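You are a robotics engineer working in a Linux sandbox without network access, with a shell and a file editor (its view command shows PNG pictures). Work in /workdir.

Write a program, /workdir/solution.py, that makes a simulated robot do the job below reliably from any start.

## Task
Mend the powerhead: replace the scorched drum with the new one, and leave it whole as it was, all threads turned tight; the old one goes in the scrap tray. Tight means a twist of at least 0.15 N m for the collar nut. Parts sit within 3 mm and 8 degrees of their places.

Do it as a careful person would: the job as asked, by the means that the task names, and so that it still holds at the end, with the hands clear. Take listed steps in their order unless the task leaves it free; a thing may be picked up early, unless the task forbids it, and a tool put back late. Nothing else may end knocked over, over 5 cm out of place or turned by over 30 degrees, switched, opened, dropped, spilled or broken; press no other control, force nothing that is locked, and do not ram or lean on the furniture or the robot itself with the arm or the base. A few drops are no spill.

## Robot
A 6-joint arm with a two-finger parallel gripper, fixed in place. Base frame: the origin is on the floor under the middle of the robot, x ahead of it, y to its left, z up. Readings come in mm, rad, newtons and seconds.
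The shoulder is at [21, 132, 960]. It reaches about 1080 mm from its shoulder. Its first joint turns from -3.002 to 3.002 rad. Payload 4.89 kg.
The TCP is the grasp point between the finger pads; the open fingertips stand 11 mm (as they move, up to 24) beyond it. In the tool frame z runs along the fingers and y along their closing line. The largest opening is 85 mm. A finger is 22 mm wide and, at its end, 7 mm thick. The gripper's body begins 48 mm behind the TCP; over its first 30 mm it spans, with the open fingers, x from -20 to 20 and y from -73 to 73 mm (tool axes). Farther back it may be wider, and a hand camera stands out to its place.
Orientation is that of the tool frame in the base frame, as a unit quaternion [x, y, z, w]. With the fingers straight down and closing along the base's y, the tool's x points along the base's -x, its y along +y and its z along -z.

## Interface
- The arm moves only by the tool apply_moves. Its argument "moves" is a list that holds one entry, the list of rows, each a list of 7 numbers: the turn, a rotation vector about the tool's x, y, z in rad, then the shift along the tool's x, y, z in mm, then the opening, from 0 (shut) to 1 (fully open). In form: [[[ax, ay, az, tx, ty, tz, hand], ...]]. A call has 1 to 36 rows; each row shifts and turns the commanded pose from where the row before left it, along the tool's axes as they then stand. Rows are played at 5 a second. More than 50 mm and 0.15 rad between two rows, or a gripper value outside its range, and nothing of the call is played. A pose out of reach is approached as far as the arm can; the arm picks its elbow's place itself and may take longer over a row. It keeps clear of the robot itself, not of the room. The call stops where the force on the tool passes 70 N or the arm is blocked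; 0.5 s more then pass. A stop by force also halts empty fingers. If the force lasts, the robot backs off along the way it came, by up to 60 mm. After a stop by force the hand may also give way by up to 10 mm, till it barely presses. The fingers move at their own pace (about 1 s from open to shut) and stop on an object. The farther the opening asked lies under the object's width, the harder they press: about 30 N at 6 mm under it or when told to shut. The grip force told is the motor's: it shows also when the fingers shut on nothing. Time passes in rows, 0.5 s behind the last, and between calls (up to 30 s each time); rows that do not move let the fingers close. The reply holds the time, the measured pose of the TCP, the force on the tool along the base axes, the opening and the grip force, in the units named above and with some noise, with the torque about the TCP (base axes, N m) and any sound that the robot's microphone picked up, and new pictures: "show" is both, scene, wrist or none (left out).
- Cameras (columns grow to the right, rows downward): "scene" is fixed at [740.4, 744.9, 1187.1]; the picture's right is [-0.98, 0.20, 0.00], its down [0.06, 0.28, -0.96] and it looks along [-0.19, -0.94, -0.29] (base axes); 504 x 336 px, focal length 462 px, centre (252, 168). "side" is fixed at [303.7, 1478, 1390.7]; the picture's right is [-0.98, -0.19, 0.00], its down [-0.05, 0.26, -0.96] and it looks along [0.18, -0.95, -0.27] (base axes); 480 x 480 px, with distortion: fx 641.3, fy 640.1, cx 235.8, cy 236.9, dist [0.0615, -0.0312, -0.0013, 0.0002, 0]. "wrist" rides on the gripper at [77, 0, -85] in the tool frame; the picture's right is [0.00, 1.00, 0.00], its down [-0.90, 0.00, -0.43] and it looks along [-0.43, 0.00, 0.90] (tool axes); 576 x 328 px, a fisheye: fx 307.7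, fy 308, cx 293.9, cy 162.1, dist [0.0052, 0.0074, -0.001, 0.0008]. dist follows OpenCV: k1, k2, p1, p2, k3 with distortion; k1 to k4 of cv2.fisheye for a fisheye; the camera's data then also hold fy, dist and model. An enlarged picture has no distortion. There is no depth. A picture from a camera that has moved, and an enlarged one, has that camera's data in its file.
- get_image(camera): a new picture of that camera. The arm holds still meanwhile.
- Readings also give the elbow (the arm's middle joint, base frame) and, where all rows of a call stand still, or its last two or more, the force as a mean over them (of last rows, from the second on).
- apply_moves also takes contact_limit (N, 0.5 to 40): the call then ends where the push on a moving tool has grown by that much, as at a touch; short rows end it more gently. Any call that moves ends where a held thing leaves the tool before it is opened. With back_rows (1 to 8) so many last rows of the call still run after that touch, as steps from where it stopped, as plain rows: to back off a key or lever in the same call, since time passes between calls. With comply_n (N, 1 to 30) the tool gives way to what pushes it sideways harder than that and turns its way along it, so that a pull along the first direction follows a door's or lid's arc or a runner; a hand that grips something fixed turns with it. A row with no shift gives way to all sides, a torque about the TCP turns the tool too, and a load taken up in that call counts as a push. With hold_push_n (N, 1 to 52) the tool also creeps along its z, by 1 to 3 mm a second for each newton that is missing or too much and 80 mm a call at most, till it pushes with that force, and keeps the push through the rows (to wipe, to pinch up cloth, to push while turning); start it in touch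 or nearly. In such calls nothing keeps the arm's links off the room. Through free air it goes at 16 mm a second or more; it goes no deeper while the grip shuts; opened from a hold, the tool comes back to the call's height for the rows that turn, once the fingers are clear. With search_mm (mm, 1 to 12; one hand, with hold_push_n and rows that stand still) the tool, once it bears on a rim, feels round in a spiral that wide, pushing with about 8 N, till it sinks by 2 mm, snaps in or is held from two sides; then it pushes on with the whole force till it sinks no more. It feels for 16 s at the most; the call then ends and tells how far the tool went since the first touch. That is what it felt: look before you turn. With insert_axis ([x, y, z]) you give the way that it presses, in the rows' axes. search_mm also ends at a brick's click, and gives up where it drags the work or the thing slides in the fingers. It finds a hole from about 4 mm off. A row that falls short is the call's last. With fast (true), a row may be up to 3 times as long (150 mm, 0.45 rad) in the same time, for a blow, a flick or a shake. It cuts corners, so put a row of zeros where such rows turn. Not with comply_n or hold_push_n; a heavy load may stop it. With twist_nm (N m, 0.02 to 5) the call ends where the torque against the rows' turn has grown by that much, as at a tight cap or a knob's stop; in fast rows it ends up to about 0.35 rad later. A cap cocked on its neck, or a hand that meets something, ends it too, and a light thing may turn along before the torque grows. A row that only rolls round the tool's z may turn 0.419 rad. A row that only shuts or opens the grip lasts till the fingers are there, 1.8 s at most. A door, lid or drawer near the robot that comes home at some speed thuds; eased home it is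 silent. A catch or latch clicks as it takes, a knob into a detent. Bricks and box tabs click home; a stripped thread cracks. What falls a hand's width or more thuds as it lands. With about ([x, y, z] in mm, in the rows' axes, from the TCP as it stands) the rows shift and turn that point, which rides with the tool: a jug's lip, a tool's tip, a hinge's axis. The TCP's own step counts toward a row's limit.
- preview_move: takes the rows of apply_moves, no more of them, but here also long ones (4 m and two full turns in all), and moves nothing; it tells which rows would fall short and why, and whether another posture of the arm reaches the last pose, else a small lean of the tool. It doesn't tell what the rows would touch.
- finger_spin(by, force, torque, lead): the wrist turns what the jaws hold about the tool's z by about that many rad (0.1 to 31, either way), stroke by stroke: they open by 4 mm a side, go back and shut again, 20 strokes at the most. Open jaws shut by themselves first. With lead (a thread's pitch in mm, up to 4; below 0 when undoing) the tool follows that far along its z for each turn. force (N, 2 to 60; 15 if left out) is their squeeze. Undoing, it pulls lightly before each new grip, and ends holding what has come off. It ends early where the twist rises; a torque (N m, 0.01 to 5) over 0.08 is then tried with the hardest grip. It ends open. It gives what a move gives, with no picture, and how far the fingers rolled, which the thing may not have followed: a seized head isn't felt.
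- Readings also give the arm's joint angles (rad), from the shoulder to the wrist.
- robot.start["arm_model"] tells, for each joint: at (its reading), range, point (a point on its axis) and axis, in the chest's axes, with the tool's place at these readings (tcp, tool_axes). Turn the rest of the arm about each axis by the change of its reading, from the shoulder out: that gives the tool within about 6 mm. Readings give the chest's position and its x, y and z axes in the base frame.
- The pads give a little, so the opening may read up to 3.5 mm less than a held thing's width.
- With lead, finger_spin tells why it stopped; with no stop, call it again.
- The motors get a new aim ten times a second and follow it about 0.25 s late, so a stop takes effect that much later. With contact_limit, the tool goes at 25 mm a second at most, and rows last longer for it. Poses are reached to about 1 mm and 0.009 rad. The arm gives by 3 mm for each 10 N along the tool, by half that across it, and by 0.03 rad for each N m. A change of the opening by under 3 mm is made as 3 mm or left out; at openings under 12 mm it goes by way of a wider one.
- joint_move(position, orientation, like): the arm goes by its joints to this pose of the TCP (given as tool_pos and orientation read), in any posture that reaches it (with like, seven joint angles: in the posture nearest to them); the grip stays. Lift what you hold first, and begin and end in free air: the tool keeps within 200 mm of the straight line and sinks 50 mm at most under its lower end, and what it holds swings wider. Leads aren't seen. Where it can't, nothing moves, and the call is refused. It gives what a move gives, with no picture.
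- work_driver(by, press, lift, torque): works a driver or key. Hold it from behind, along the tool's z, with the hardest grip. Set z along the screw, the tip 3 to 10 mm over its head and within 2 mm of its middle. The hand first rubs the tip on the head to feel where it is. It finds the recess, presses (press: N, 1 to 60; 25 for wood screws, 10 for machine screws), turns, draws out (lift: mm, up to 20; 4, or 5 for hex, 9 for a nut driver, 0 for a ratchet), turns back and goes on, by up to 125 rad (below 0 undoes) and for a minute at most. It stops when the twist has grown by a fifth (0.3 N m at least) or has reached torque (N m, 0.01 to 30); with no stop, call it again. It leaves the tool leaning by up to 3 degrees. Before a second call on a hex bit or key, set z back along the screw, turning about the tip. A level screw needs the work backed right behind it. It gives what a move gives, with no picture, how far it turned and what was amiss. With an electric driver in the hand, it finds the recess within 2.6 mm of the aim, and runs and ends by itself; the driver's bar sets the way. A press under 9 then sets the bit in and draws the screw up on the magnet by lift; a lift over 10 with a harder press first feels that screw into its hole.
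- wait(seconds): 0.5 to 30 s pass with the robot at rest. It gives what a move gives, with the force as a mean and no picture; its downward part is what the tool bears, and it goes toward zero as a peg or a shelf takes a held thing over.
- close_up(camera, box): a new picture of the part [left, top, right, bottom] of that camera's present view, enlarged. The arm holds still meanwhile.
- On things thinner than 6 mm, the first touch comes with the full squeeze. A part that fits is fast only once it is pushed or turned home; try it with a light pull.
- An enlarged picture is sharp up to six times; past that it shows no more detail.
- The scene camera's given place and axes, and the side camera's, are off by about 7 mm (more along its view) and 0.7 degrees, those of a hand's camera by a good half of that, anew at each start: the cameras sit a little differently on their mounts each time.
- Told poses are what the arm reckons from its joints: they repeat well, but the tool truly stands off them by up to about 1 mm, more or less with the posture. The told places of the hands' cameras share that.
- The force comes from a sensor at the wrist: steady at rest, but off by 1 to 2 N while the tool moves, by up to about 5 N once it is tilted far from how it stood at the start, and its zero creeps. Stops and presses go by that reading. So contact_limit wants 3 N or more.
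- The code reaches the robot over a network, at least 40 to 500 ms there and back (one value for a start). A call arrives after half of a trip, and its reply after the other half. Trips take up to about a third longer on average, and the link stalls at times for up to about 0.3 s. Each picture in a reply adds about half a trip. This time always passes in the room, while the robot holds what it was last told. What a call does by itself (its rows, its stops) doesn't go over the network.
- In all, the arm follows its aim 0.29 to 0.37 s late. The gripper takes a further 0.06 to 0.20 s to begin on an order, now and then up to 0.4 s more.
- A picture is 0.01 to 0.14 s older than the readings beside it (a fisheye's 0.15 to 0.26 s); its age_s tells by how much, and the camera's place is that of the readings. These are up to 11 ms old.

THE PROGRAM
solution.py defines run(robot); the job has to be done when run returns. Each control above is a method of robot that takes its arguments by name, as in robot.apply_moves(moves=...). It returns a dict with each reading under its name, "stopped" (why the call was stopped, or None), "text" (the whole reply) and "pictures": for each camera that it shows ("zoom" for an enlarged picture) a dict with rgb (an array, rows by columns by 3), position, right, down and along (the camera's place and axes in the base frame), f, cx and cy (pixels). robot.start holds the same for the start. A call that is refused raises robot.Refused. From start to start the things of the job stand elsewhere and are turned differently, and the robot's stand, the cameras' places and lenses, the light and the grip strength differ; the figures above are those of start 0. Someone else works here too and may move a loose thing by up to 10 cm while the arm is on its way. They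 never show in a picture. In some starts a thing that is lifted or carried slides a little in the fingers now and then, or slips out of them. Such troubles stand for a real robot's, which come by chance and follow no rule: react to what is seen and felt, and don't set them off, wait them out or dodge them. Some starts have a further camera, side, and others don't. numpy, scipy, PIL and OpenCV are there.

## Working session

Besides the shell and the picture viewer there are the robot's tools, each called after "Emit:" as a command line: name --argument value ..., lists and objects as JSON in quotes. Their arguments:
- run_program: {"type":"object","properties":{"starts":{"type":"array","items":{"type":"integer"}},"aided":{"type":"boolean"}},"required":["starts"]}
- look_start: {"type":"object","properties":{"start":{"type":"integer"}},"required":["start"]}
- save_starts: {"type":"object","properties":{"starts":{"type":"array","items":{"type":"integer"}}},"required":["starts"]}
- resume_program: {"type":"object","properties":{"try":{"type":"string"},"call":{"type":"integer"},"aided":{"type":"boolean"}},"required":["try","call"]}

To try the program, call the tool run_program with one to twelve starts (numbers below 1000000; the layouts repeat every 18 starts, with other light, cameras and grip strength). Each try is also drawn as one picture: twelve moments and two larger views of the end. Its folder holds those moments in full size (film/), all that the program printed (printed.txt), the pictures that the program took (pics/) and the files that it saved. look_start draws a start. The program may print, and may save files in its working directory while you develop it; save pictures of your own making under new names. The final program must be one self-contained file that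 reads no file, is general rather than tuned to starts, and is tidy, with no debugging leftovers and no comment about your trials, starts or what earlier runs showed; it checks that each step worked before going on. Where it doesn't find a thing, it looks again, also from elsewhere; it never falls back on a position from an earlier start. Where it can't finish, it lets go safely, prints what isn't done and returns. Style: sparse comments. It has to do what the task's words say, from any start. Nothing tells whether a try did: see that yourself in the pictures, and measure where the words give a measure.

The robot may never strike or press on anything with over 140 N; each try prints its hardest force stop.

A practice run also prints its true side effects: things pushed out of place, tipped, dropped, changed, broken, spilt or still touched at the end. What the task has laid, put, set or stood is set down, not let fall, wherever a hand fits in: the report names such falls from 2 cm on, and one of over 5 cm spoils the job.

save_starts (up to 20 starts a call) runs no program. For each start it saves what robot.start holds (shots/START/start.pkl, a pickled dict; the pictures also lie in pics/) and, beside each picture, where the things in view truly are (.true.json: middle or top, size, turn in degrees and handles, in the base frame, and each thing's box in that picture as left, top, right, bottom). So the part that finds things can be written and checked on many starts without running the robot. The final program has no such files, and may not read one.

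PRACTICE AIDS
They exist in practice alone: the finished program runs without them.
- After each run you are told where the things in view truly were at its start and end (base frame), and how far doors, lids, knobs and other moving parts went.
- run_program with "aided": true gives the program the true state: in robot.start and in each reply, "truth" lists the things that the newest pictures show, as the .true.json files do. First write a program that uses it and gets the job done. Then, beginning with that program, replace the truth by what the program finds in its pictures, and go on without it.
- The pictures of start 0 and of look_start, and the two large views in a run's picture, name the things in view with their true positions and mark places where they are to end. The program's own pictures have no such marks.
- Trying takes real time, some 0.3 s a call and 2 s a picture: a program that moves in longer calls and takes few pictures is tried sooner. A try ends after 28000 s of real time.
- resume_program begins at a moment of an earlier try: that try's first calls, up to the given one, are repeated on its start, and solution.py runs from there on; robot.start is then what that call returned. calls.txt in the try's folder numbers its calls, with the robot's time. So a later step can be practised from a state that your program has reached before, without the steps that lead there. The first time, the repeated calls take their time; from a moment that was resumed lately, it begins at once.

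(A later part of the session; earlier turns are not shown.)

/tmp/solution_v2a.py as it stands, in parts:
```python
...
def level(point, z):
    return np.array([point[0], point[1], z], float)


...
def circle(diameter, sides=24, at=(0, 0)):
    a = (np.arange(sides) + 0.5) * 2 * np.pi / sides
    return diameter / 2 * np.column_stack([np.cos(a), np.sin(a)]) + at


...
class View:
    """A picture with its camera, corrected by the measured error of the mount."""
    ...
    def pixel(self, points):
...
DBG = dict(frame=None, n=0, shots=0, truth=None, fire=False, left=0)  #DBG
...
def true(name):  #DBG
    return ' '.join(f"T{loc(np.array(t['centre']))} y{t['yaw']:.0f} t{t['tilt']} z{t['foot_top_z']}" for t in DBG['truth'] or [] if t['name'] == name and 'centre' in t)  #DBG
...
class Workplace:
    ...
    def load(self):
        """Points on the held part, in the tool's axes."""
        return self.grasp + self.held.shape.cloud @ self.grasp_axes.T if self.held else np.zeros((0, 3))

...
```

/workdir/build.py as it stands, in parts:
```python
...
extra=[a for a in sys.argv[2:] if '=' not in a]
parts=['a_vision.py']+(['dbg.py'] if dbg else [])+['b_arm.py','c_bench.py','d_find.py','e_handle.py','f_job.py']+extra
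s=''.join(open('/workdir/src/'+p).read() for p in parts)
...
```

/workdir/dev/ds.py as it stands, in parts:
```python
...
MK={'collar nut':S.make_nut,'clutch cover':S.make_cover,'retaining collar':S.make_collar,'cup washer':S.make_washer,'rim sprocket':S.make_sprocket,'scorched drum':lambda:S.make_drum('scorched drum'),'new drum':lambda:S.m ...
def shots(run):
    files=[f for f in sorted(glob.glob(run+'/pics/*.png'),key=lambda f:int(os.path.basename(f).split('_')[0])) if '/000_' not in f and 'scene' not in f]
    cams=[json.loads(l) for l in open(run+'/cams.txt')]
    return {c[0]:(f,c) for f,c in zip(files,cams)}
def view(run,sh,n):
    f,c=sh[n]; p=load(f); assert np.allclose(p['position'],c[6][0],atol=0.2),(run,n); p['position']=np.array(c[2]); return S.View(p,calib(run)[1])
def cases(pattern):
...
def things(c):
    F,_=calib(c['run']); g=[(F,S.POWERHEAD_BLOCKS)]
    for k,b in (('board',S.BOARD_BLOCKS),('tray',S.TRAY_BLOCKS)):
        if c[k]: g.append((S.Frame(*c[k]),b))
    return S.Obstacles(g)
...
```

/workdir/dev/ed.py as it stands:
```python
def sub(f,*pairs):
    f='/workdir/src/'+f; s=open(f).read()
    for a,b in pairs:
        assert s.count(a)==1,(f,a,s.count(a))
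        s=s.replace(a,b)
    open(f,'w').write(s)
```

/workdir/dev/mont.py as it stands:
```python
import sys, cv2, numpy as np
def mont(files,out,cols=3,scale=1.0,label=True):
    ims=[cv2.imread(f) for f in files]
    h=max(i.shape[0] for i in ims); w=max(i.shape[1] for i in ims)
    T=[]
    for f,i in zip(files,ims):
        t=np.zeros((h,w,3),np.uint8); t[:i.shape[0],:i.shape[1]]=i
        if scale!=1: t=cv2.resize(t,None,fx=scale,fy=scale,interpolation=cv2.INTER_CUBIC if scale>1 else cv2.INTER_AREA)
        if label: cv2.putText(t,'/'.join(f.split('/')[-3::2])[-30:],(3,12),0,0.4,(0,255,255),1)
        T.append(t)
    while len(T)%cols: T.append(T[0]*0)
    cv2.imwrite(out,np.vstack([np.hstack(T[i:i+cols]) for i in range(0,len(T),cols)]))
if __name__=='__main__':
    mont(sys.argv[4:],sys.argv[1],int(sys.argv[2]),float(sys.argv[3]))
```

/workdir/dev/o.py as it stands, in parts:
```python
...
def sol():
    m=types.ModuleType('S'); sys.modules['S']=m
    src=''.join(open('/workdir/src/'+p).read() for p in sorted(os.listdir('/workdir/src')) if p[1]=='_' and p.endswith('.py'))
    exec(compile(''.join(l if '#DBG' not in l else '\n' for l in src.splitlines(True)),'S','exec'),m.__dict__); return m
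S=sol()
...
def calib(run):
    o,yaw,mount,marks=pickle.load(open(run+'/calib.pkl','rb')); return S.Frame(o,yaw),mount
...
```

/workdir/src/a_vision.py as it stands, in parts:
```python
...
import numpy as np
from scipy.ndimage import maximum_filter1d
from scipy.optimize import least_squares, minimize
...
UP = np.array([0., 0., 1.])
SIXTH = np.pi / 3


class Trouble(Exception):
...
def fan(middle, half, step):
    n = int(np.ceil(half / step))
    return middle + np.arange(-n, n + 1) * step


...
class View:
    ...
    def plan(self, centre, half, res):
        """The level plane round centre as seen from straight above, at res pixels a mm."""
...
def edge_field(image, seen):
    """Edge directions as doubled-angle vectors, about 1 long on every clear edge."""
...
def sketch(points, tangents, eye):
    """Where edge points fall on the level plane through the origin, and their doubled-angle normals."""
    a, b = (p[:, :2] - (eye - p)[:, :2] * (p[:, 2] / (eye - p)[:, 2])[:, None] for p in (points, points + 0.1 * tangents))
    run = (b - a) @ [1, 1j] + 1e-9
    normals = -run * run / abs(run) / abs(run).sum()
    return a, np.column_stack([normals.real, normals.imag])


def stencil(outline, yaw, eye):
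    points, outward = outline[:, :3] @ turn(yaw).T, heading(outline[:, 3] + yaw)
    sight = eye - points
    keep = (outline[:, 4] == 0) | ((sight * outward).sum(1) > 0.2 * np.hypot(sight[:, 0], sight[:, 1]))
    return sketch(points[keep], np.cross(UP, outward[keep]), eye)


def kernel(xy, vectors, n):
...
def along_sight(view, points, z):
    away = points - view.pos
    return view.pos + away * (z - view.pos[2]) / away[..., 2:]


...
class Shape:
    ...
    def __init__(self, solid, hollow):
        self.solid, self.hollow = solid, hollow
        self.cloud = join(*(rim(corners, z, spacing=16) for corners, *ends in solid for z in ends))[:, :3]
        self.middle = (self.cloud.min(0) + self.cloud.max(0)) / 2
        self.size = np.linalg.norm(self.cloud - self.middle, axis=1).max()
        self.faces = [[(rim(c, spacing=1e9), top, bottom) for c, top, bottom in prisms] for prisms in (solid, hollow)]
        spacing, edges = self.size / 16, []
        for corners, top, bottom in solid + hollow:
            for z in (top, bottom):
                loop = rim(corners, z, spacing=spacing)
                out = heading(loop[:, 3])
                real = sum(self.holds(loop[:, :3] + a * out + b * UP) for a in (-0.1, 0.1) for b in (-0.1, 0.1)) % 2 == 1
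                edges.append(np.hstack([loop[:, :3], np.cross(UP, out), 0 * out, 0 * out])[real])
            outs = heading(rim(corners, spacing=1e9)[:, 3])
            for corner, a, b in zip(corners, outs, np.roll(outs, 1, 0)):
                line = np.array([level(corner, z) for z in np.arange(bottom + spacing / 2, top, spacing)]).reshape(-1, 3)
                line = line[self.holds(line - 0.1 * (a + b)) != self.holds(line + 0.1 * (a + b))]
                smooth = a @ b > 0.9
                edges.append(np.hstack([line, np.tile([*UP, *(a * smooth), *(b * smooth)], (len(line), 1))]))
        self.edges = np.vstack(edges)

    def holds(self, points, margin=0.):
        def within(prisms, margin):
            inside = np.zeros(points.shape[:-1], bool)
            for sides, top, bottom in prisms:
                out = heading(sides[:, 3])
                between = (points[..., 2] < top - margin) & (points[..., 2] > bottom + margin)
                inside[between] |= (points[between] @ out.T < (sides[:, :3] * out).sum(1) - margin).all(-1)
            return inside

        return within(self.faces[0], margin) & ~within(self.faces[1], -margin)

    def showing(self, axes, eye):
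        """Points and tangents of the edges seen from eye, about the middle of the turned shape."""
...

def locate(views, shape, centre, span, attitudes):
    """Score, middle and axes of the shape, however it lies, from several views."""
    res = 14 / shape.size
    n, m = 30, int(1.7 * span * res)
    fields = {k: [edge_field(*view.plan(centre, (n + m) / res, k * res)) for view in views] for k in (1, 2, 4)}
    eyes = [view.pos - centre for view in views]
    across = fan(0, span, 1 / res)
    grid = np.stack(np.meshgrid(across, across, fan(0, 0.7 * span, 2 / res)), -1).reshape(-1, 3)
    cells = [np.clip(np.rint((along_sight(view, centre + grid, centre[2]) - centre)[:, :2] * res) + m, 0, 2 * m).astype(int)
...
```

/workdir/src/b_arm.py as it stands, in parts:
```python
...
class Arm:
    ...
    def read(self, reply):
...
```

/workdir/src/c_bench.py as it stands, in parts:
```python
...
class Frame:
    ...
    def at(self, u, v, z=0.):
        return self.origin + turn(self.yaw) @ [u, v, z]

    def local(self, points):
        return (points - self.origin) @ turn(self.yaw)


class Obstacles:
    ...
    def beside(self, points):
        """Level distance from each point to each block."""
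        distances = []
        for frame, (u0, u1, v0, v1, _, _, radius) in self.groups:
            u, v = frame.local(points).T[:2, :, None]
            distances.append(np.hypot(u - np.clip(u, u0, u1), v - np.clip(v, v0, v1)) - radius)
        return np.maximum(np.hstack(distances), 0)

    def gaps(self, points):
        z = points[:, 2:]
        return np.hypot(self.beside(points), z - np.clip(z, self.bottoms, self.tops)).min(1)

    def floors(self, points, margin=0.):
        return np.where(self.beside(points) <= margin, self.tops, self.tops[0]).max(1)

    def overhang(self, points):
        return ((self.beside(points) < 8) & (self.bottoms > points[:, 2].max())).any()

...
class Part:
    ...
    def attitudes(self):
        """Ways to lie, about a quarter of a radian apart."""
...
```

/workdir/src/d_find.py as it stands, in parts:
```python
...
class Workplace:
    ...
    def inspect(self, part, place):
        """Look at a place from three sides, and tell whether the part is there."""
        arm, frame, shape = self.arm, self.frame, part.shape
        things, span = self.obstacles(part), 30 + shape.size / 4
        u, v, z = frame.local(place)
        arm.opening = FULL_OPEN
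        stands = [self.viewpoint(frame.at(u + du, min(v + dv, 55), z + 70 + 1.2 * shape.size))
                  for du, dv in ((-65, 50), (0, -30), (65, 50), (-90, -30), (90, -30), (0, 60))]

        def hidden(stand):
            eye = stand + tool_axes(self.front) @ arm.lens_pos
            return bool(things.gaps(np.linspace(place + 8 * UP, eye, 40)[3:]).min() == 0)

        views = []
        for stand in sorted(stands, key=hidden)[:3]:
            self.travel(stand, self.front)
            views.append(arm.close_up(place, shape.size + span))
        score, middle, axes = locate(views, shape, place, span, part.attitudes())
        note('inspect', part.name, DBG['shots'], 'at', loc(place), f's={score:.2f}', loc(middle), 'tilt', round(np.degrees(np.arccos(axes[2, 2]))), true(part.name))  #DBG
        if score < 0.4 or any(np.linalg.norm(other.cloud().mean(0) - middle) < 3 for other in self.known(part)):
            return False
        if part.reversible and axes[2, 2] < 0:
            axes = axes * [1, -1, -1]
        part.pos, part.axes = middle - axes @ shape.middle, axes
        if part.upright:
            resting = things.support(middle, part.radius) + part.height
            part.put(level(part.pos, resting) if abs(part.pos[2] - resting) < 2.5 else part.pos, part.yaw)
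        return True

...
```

View /tmp/m.png

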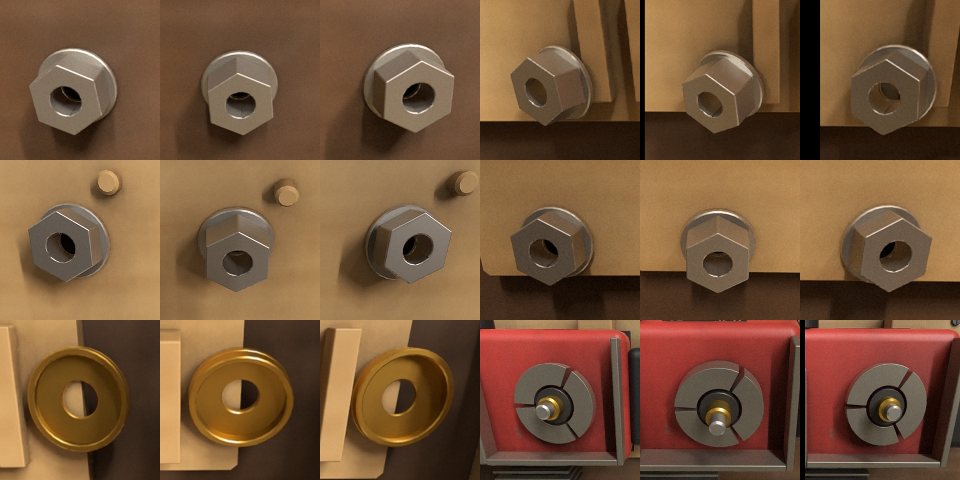

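```bash
cd /workdir && python3 - <<'E'
import sys; sys.path.insert(0,'dev')
from ed import sub
s=open('src/a_vision.py').read()
i=s.index('def locate(')
s=s[:i]+'''def locate(views, shape, centre, span, attitudes, things):
    """Score, middle and axes of the shape, however it lies among the things, from several views."""
    res = 14 / shape.size
    n, m = 30, int(1.7 * span * res)
    fields = {k: [edge_field(*view.plan(centre, (n + m) / res, k * res)) for view in views] for k in (1, 2, 4)}
    eyes = [view.pos - centre for view in views]
    across = fan(0, span, 1 / res)
    grid = np.stack(np.meshgrid(across, across, fan(0, 0.7 * span, 1.5 / res)), -1)
    ground = things.floors(centre + grid[:, :, 0].reshape(-1, 3)).reshape(grid.shape[:2]) - centre[2]
    over_lowest, over_highest = (grid[..., 2] - spread(ground, 29)[..., None] for spread in (minimum_filter, maximum_filter))
    cells = [np.clip(np.rint((along_sight(view, centre + grid, centre[2]) - centre)[..., :2] * res) + m, 0, 2 * m).astype(int)
             @ [1, 2 * m + 1] for view in views]

    def guess(axes):
        drop, total = -shape.turned(axes)[:, 2].min(), 0
        rests = (over_lowest > drop - 1.5 / res) & (over_highest < drop + 1.5 / res)
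        if not rests.any():
            return -np.inf, np.zeros(3), axes
        for eye, field, cell in zip(eyes, fields[1], cells):
            xy, normals, length = sketch(*shape.showing(axes, eye), eye)
            total += (cv2.matchTemplate(field, kernel(xy * res, normals, n), cv2.TM_CCORR).ravel()[cell[rests]] - CHANCE[0]) * length
        return total.max(), grid[rests][total.argmax()], axes

    def polish(offset, axes, k):
        edges = [shape.showing(axes, eye - offset) for eye in eyes]

        def cost(x):
            twist, total = Rot.from_rotvec(x[3:] / shape.size).as_matrix().T, 0
            for (points, tangents), eye, field in zip(edges, eyes, fields[k]):
                xy, normals, length = sketch(points @ twist + offset + x[:3], tangents @ twist, eye)
                cell = (xy * k * res + len(field) // 2).astype(np.float32)
                total -= ((cv2.remap(field, cell[None], None, cv2.INTER_LINEAR)[0] * normals).sum() - CHANCE[1]) * length
            return total / len(views) / (2 * np.pi * shape.size)

        simplex = np.vstack([np.zeros(6), np.eye(6)]) * 2 / (k * res)
        found = minimize(cost, simplex[0], method='Nelder-Mead', options=dict(initial_simplex=simplex, xatol=0.05, fatol=1e-3))
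        offset, axes = offset + found.x[:3], Rot.from_rotvec(found.x[3:] / shape.size).as_matrix() @ axes
        cloud = centre + offset + shape.turned(axes)
        return -found.fun - 2 * things.sunk(cloud), offset, axes

    def pick(guesses, count):
        ranked = sorted(guesses, key=lambda guess: -guess[0])
        flat = [[g for g in ranked if side * g[2][2, 2] > 0.98][:1] for side in (1, -1)]
        return ranked[:count] + [g for g in sum(flat, []) if g[0] < ranked[count - 1][0]]

    guesses = list(map(guess, attitudes))
    for count, k in ((16, 1), (8, 2), (3, 4), (1, 4)):
        guesses = [polish(offset, axes, k) for _, offset, axes in pick(guesses, count)]
    DBG['alts'] = [(round(g[0], 2), round(np.degrees(np.arccos(g[2][2, 2])))) for g in guesses]  #DBG
    score, offset, axes = pick(guesses, 1)[0]
    return score, centre + offset, axes
'''
open('src/a_vision.py','w').write(s)
sub('a_vision.py',
("from scipy.ndimage import maximum_filter1d","from scipy.ndimage import maximum_filter, maximum_filter1d, minimum_filter"),
("SIXTH = np.pi / 3\n","SIXTH = np.pi / 3\nCHANCE = [0.2, 0.2]\n"),
('''the origin, and their doubled-angle normals."""''','''the origin, their doubled-angle normals, and their length."""'''),
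("    return a, np.column_stack([normals.real, normals.imag])","    return a, np.column_stack([normals.real, normals.imag]), 10 * abs(run).sum()"),
("return sketch(points[keep], np.cross(UP, outward[keep]), eye)","return sketch(points[keep], np.cross(UP, outward[keep]), eye)[:2]"),
("""                edges.append(np.hstack([loop[:, :3], np.cross(UP, out), 0 * out, 0 * out])[real])""",
"""                step = np.linalg.norm(corners - np.roll(corners, 1, 0), axis=1).sum() / len(loop)
                edges.append(np.hstack([loop[:, :3], step * np.cross(UP, out), 0 * out, 0 * out])[real])"""),
("np.tile([*UP, *(a * smooth)","np.tile([*(spacing * UP), *(a * smooth)"),
("""    def holds(self, points, margin=0.):""","""    def turned(self, axes):
        return (self.cloud - self.middle) @ axes.T

    def holds(self, points, margin=0.):"""))
sub('c_bench.py',
("""    def overhang(self, points):""","""    def sunk(self, points):
        \"\"\"The share of the points that lie well inside a block.\"\"\"
        z = points[:, 2:]
        return ((self.beside(points) < -1.5) & (z < self.tops - 2) & (z > self.bottoms + 2)).any(1).mean()

    def overhang(self, points):"""),
("""            distances.append(np.hypot(u - np.clip(u, u0, u1), v - np.clip(v, v0, v1)) - radius)
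        return np.maximum(np.hstack(distances), 0)""","""            du, dv = np.maximum(u0 - u, u - u1), np.maximum(v0 - v, v - v1)
            distances.append(np.hypot(du.clip(0), dv.clip(0)) + np.maximum(du, dv).clip(max=0) - radius)
        return np.hstack(distances)"""),
("Level distance from each point to each block.","Level distance from each point to each block, below zero inside."),
("np.hypot(self.beside(points), z - np.clip","np.hypot(self.beside(points).clip(0), z - np.clip"))
sub('d_find.py',("span, part.attitudes())","span, part.attitudes(), things)"))
E
sed -i "s/exec(compile(''.join(l if '#DBG' not in l else/m.DBG={}; exec(compile(''.join(l if '#DBG' not in l or 'alts' in l else/" dev/o.py
cat > dev/ev.py <<'E'
import sys,time; sys.path.insert(0,'/workdir/dev')
from ds import *
from multiprocessing import Pool
cv2.setNumThreads(1)
def one(c):
    sh=shots(c['run']); F,_=calib(c['run']); n=c['n']; V=[view(c['run'],sh,k) for k in (n-2,n-1,n)]
    P=MK[c['name']](); t=time.time(); span=30+P.shape.size/4
    s,mid,ax=S.locate(V,P.shape,F.at(*c['place']),span,P.attitudes(),things(c))
    tilt=np.degrees(np.arccos(ax[2,2])); T=c['true']
    there=T is not None and np.abs(T[0]-c['place']).max()<span
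    err=np.linalg.norm(F.local(mid)-T[0]) if T else 99; tt=min(T[1],180-T[1]) if T and P.reversible else T and T[1]
    if P.reversible: tilt=min(tilt,180-tilt)
    ok=err<3+P.shape.size/12 and abs(tilt-tt)<9
    return f"{c['run'][5:]}#{n} {c['name']:9} {'THERE' if there else 'no   '} {'ok ' if ok else 'BAD' if there else '   '} s={s:.2f} err={err:.1f} tilt={tilt:.0f}/{T and T[1]} {[(float(a),b) for a,b in S.DBG['alts']]} {time.time()-t:.0f}s"
if __name__=='__main__':
    C=[c for p in sys.argv[1].split(',') for c in cases('runs/'+p+'*')]
    if len(sys.argv)>2: exec(sys.argv[2])
    seen=set(); D=[]
    for c in C:
        key=(c['run'],c['name'],tuple(np.round(c['place']/12)),c['true'] and c['true'][1])
        if key not in seen: seen.add(key); D.append(c)
    with Pool(2) as p:
        for r in p.imap(one,D): print(r,flush=True)
E
OMP_NUM_THREADS=1 python3 dev/ev.py 020
```

```text
020_start12#37 new drum  no        s=-0.00 err=147.2 tilt=150/180 [(-0.0, 150), (-0.23, 171)] 4s
020_start12#41 new drum  no        s=-0.01 err=264.9 tilt=177/180 [(-0.01, 177)] 4s
020_start12#44 new drum  no        s=0.02 err=265.7 tilt=175/180 [(0.02, 175), (-0.52, 10)] 4s
020_start15#61 collar nut no        s=0.05 err=76.8 tilt=74/0 [(0.05, 74), (-0.11, 176)] 7s
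020_start15#65 collar nut THERE ok  s=0.86 err=0.9 tilt=0/0 [(0.86, 0)] 6s
020_start16#28 cup washer THERE ok  s=0.83 err=0.8 tilt=3/0 [(0.83, 3), (0.74, 178)] 2s
020_start16#31 cup washer THERE ok  s=0.81 err=1.1 tilt=6/0 [(0.81, 6), (0.67, 178)] 2s
020_start4#32 scorched drum no        s=0.13 err=202.3 tilt=151/168 [(0.13, 151), (-0.26, 175)] 4s
020_start4#36 scorched drum no        s=-0.03 err=148.0 tilt=176/168 [(-0.03, 176)] 4s
020_start4#39 scorched drum no        s=0.04 err=147.9 tilt=177/168 [(0.04, 177), (-0.58, 9)] 4s
020_start5#60 collar nut no        s=-0.16 err=49.6 tilt=76/0 [(-0.16, 76), (-0.46, 5)] 6s
020_start5#64 collar nut THERE ok  s=0.98 err=0.5 tilt=1/0 [(0.98, 1)] 6s
020_start5#67 collar nut THERE ok  s=1.02 err=0.9 tilt=1/0 [(1.02, 1)] 5s
020_start5#75 collar nut THERE ok  s=0.77 err=0.9 tilt=24/26 [(0.77, 24)] 6s
020_start5#78 collar nut THERE ok  s=0.74 err=0.8 tilt=22/22 [(0.74, 22)] 6s
020_start5#82 collar nut no        s=-0.08 err=258.5 tilt=134/22 [(-0.08, 134), (-0.33, 174)] 6s
020_start5#85 collar nut no        s=-0.10 err=105.7 tilt=78/0 [(-0.1, 78)] 6s
020_start5#88 collar nut no        s=-0.07 err=201.7 tilt=99/22 [(-0.07, 99)] 6s
020_start5#92 collar nut no        s=-0.13 err=133.9 tilt=58/0 [(-0.13, 58), (-1.23, 10)] 6s
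020_start5#95 collar nut THERE ok  s=0.87 err=0.4 tilt=1/0 [(0.87, 1)] 6s
020_start5#98 collar nut THERE ok  s=0.98 err=0.3 tilt=1/0 [(0.98, 1)] 6s
020_start5#102 collar nut no        s=0.13 err=242.7 tilt=49/22 [(0.13, 49), (-0.41, 175)] 6s
020_start7#63 collar nut no    ok  s=0.44 err=1.3 tilt=0/0 [(0.44, 0)] 6s
020_start7#67 collar nut no        s=-0.10 err=204.2 tilt=79/0 [(-0.1, 79), (-0.45, 4)] 6s
020_start7#70 collar nut no        s=-0.20 err=137.6 tilt=174/0 [(-0.2, 174)] 6s
020_start7#73 collar nut no        s=0.30 err=215.4 tilt=78/0 [(0.3, 78), (-0.45, 9)] 6s
020_start7#76 collar nut THERE ok  s=0.91 err=1.2 tilt=1/0 [(0.91, 1)] 6s
020_start7#79 collar nut THERE ok  s=0.81 err=0.5 tilt=1/0 [(0.81, 1)] 6s
020_start7#82 collar nut THERE ok  s=0.78 err=0.7 tilt=2/0 [(0.78, 2)] 6s
020_start7#85 collar nut THERE ok  s=0.82 err=0.7 tilt=5/0 [(0.82, 5)] 6s
020_start9#19 collar nut no    ok  s=0.84 err=1.2 tilt=1/0 [(0.84, 1)] 6s
020_start9#23 collar nut THERE ok  s=0.91 err=1.0 tilt=1/0 [(0.91, 1), (0.17, 170)] 7s
```

```bash
cd /workdir && python3 - <<'E'
import sys,json,glob; sys.path.insert(0,'dev')
from ds import *
for s in range(18):
    T=None
    for f in glob.glob(f'shots/{s}/pics/*.true.json'):
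        d=json.load(open(f)); d=d if isinstance(d,list) else d.get('things',d)
        for t in d:
            if 'leaflet' in t['name']: T=t
            if t['name']=='scorched drum': D=t
    if T:
        F=S.Frame(np.array([*D['centre'][:2],720.]),np.radians(-135)); print(s,F.local(np.array(T['centre'])),T['yaw']+135,T['tilt'],end=' | ')
        K=T
print(K)
for r in sorted(glob.glob('runs/0[12]*_start*/cams.txt')):
    r=r[:-9]
    if not os.path.exists(r+'/calib.pkl'): continue
    F,_=calib(r); P=[(tuple(F.local(np.array(t['centre'])).round()[:2].tolist()),t['yaw']+135) for l in open(r+'/cams.txt') for t in json.loads(l)[3] or [] if 'leaflet' in t['name']]
    print(r[5:],P[:1],P[-1:])
E
python3 dev/mont.py /tmp/m.png 2 1 $(ls runs/020_start4/pics/*scene.png | tail -1) $(ls runs/020_start4/pics/*wrist.png | tail -1) runs/020_start4/pics/000_side.png $(ls runs/020_start12/pics/*wrist.png | tail -1)
```

```text
15 [ 96.2 212.1 133. ] 7.0 0 | 17 [116.7 218.5 133. ] -5.0 0 | {'name': 'clutch leaflet', 'centre': [585.0, -622.0, 853.0], 'size': [420.0, 193.0, 265.0], 'yaw': -140.0, 'tilt': 0, 'foot_top_z': [720.0, 985.0], 'box': [132, 35, 264, 196]}
015_start0 [((88.0, 245.0), 6.0)] [((88.0, 245.0), 6.0)]
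015_start3 [((43.0, 191.0), 1.0)] [((43.0, 191.0), 1.0)]
020_start12 [((102.0, 216.0), -14.0)] [((102.0, 216.0), -14.0)]
020_start13 [((-12.0, 285.0), -1.0)] [((-12.0, 285.0), -1.0)]
020_start14 [((102.0, 260.0), 3.0)] [((102.0, 260.0), 3.0)]
020_start15 [((96.0, 212.0), 7.0)] [((96.0, 212.0), 7.0)]
020_start16 [((100.0, 225.0), -17.0)] [((100.0, 225.0), -17.0)]
020_start2 [((96.0, 218.0), -8.0)] [((96.0, 218.0), -8.0)]
020_start4 [((113.0, 226.0), -4.0)] [((113.0, 227.0), -4.0)]
020_start5 [((-41.0, 274.0), 2.0)] [((-41.0, 274.0), 2.0)]
020_start6 [((132.0, 197.0), -4.0)] [((132.0, 197.0), -4.0)]
020_start7 [((104.0, 257.0), -5.0)] [((104.0, 257.0), -5.0)]
020_start8 [((80.0, 213.0), -1.0)] [((80.0, 213.0), -1.0)]
020_start9 [((-30.0, 284.0), -4.0)] [((-30.0, 284.0), -4.0)]
```

View /tmp/m.png

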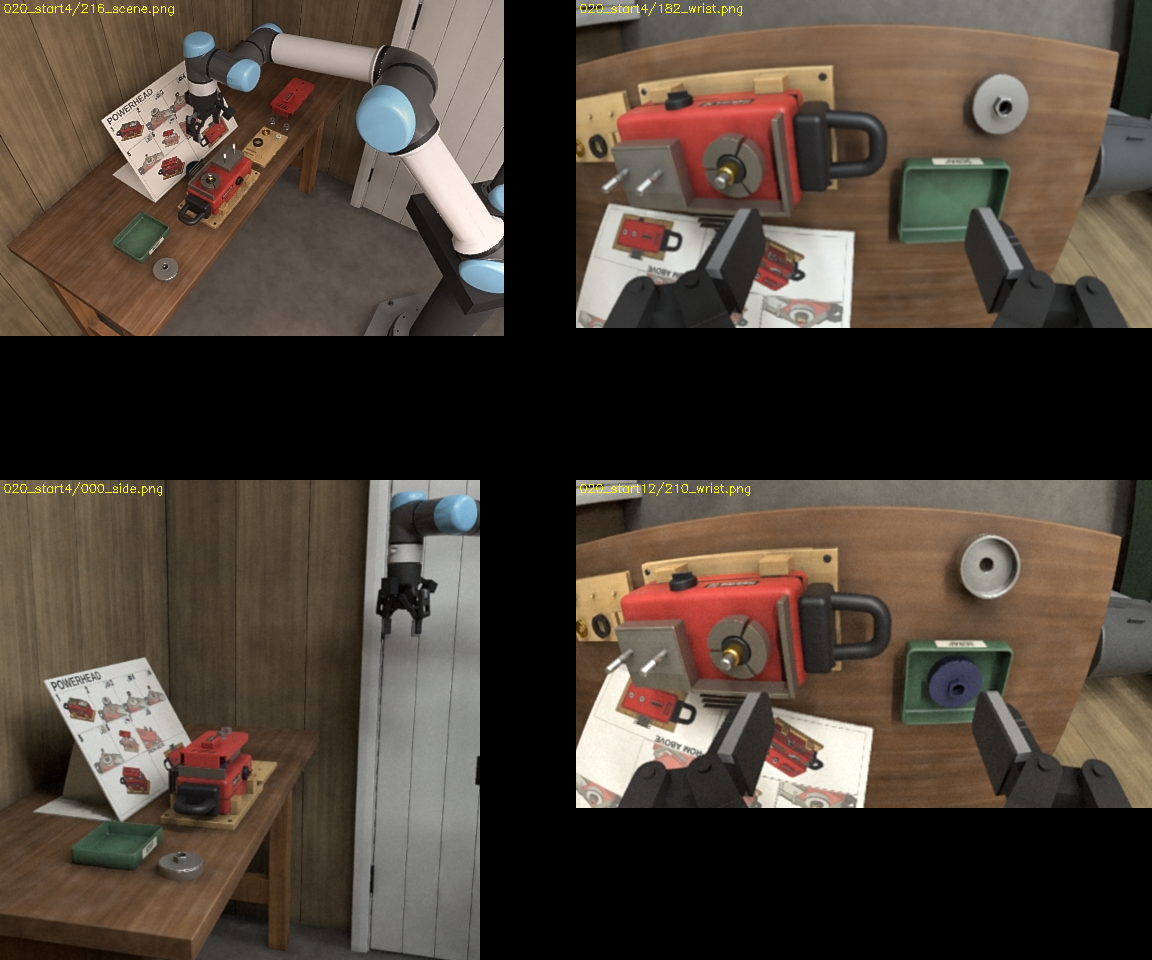

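```bash
cd /workdir && cat > /tmp/t7.py <<'E'
import sys; sys.path.insert(0,'dev')
from ds import *
ims=[]
for run,n in (('runs/020_start4',7),('runs/020_start4',10),('runs/020_start12',8),('runs/020_start12',11)):
    sh=shots(run); F,_=calib(run); V=view(run,sh,n)
    T=[t for k in sh for t in sh[k][1][3] or [] if 'leaflet' in t['name']][0]
    L=S.Frame(S.level(T['centre'],720),np.radians(T['yaw'])); im=V.pic['rgb'][...,::-1].copy()
    for slope,col in ((0.4,(0,0,255)),(0.6,(0,255,0)),(0.73,(255,0,0))):
        for u in (-210,210):
            for z in range(0,266,8):
                q=V.pixel(L.at(u,-96.5+slope*z,z)); cv2.circle(im,(int(q[0]),int(q[1])),1,col,-1)
    for u in range(-210,211,10):
        q=V.pixel(L.at(u,-96.5,0)); cv2.circle(im,(int(q[0]),int(q[1])),1,(0,0,255),-1)
    ims.append(im)
out=[]
for run in ('runs/020_start4','runs/020_start12'):
    sh=shots(run); T=[t for k in sh for t in sh[k][1][3] or [] if 'leaflet' in t['name']][0]
    L=S.Frame(S.level(T['centre'],720),np.radians(T['yaw']))
    V=S.View(load(run+'/pics/000_scene.png')); im=V.pic['rgb'][...,::-1].copy()
    for slope,col in ((0.4,(0,0,255)),(0.6,(0,255,0)),(0.73,(255,0,0))):
        for u in (-210,210):
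            for z in range(0,266,16):
                q=V.pixel(L.at(u,-96.5+slope*z,z)); cv2.circle(im,(int(q[0]),int(q[1])),1,col,-1)
    q=V.pixel(L.at(0,0,130)); out.append(cv2.warpAffine(im,np.array([[1.9,0,288-1.9*q[0]],[0,1.9,164-1.9*q[1]]]),(576,328)))
cv2.imwrite('/tmp/m.png',np.vstack([np.hstack(ims[:2]),np.hstack(ims[2:]),np.hstack(out)]))
E
python3 /tmp/t7.py
```

```text
(no output)
```

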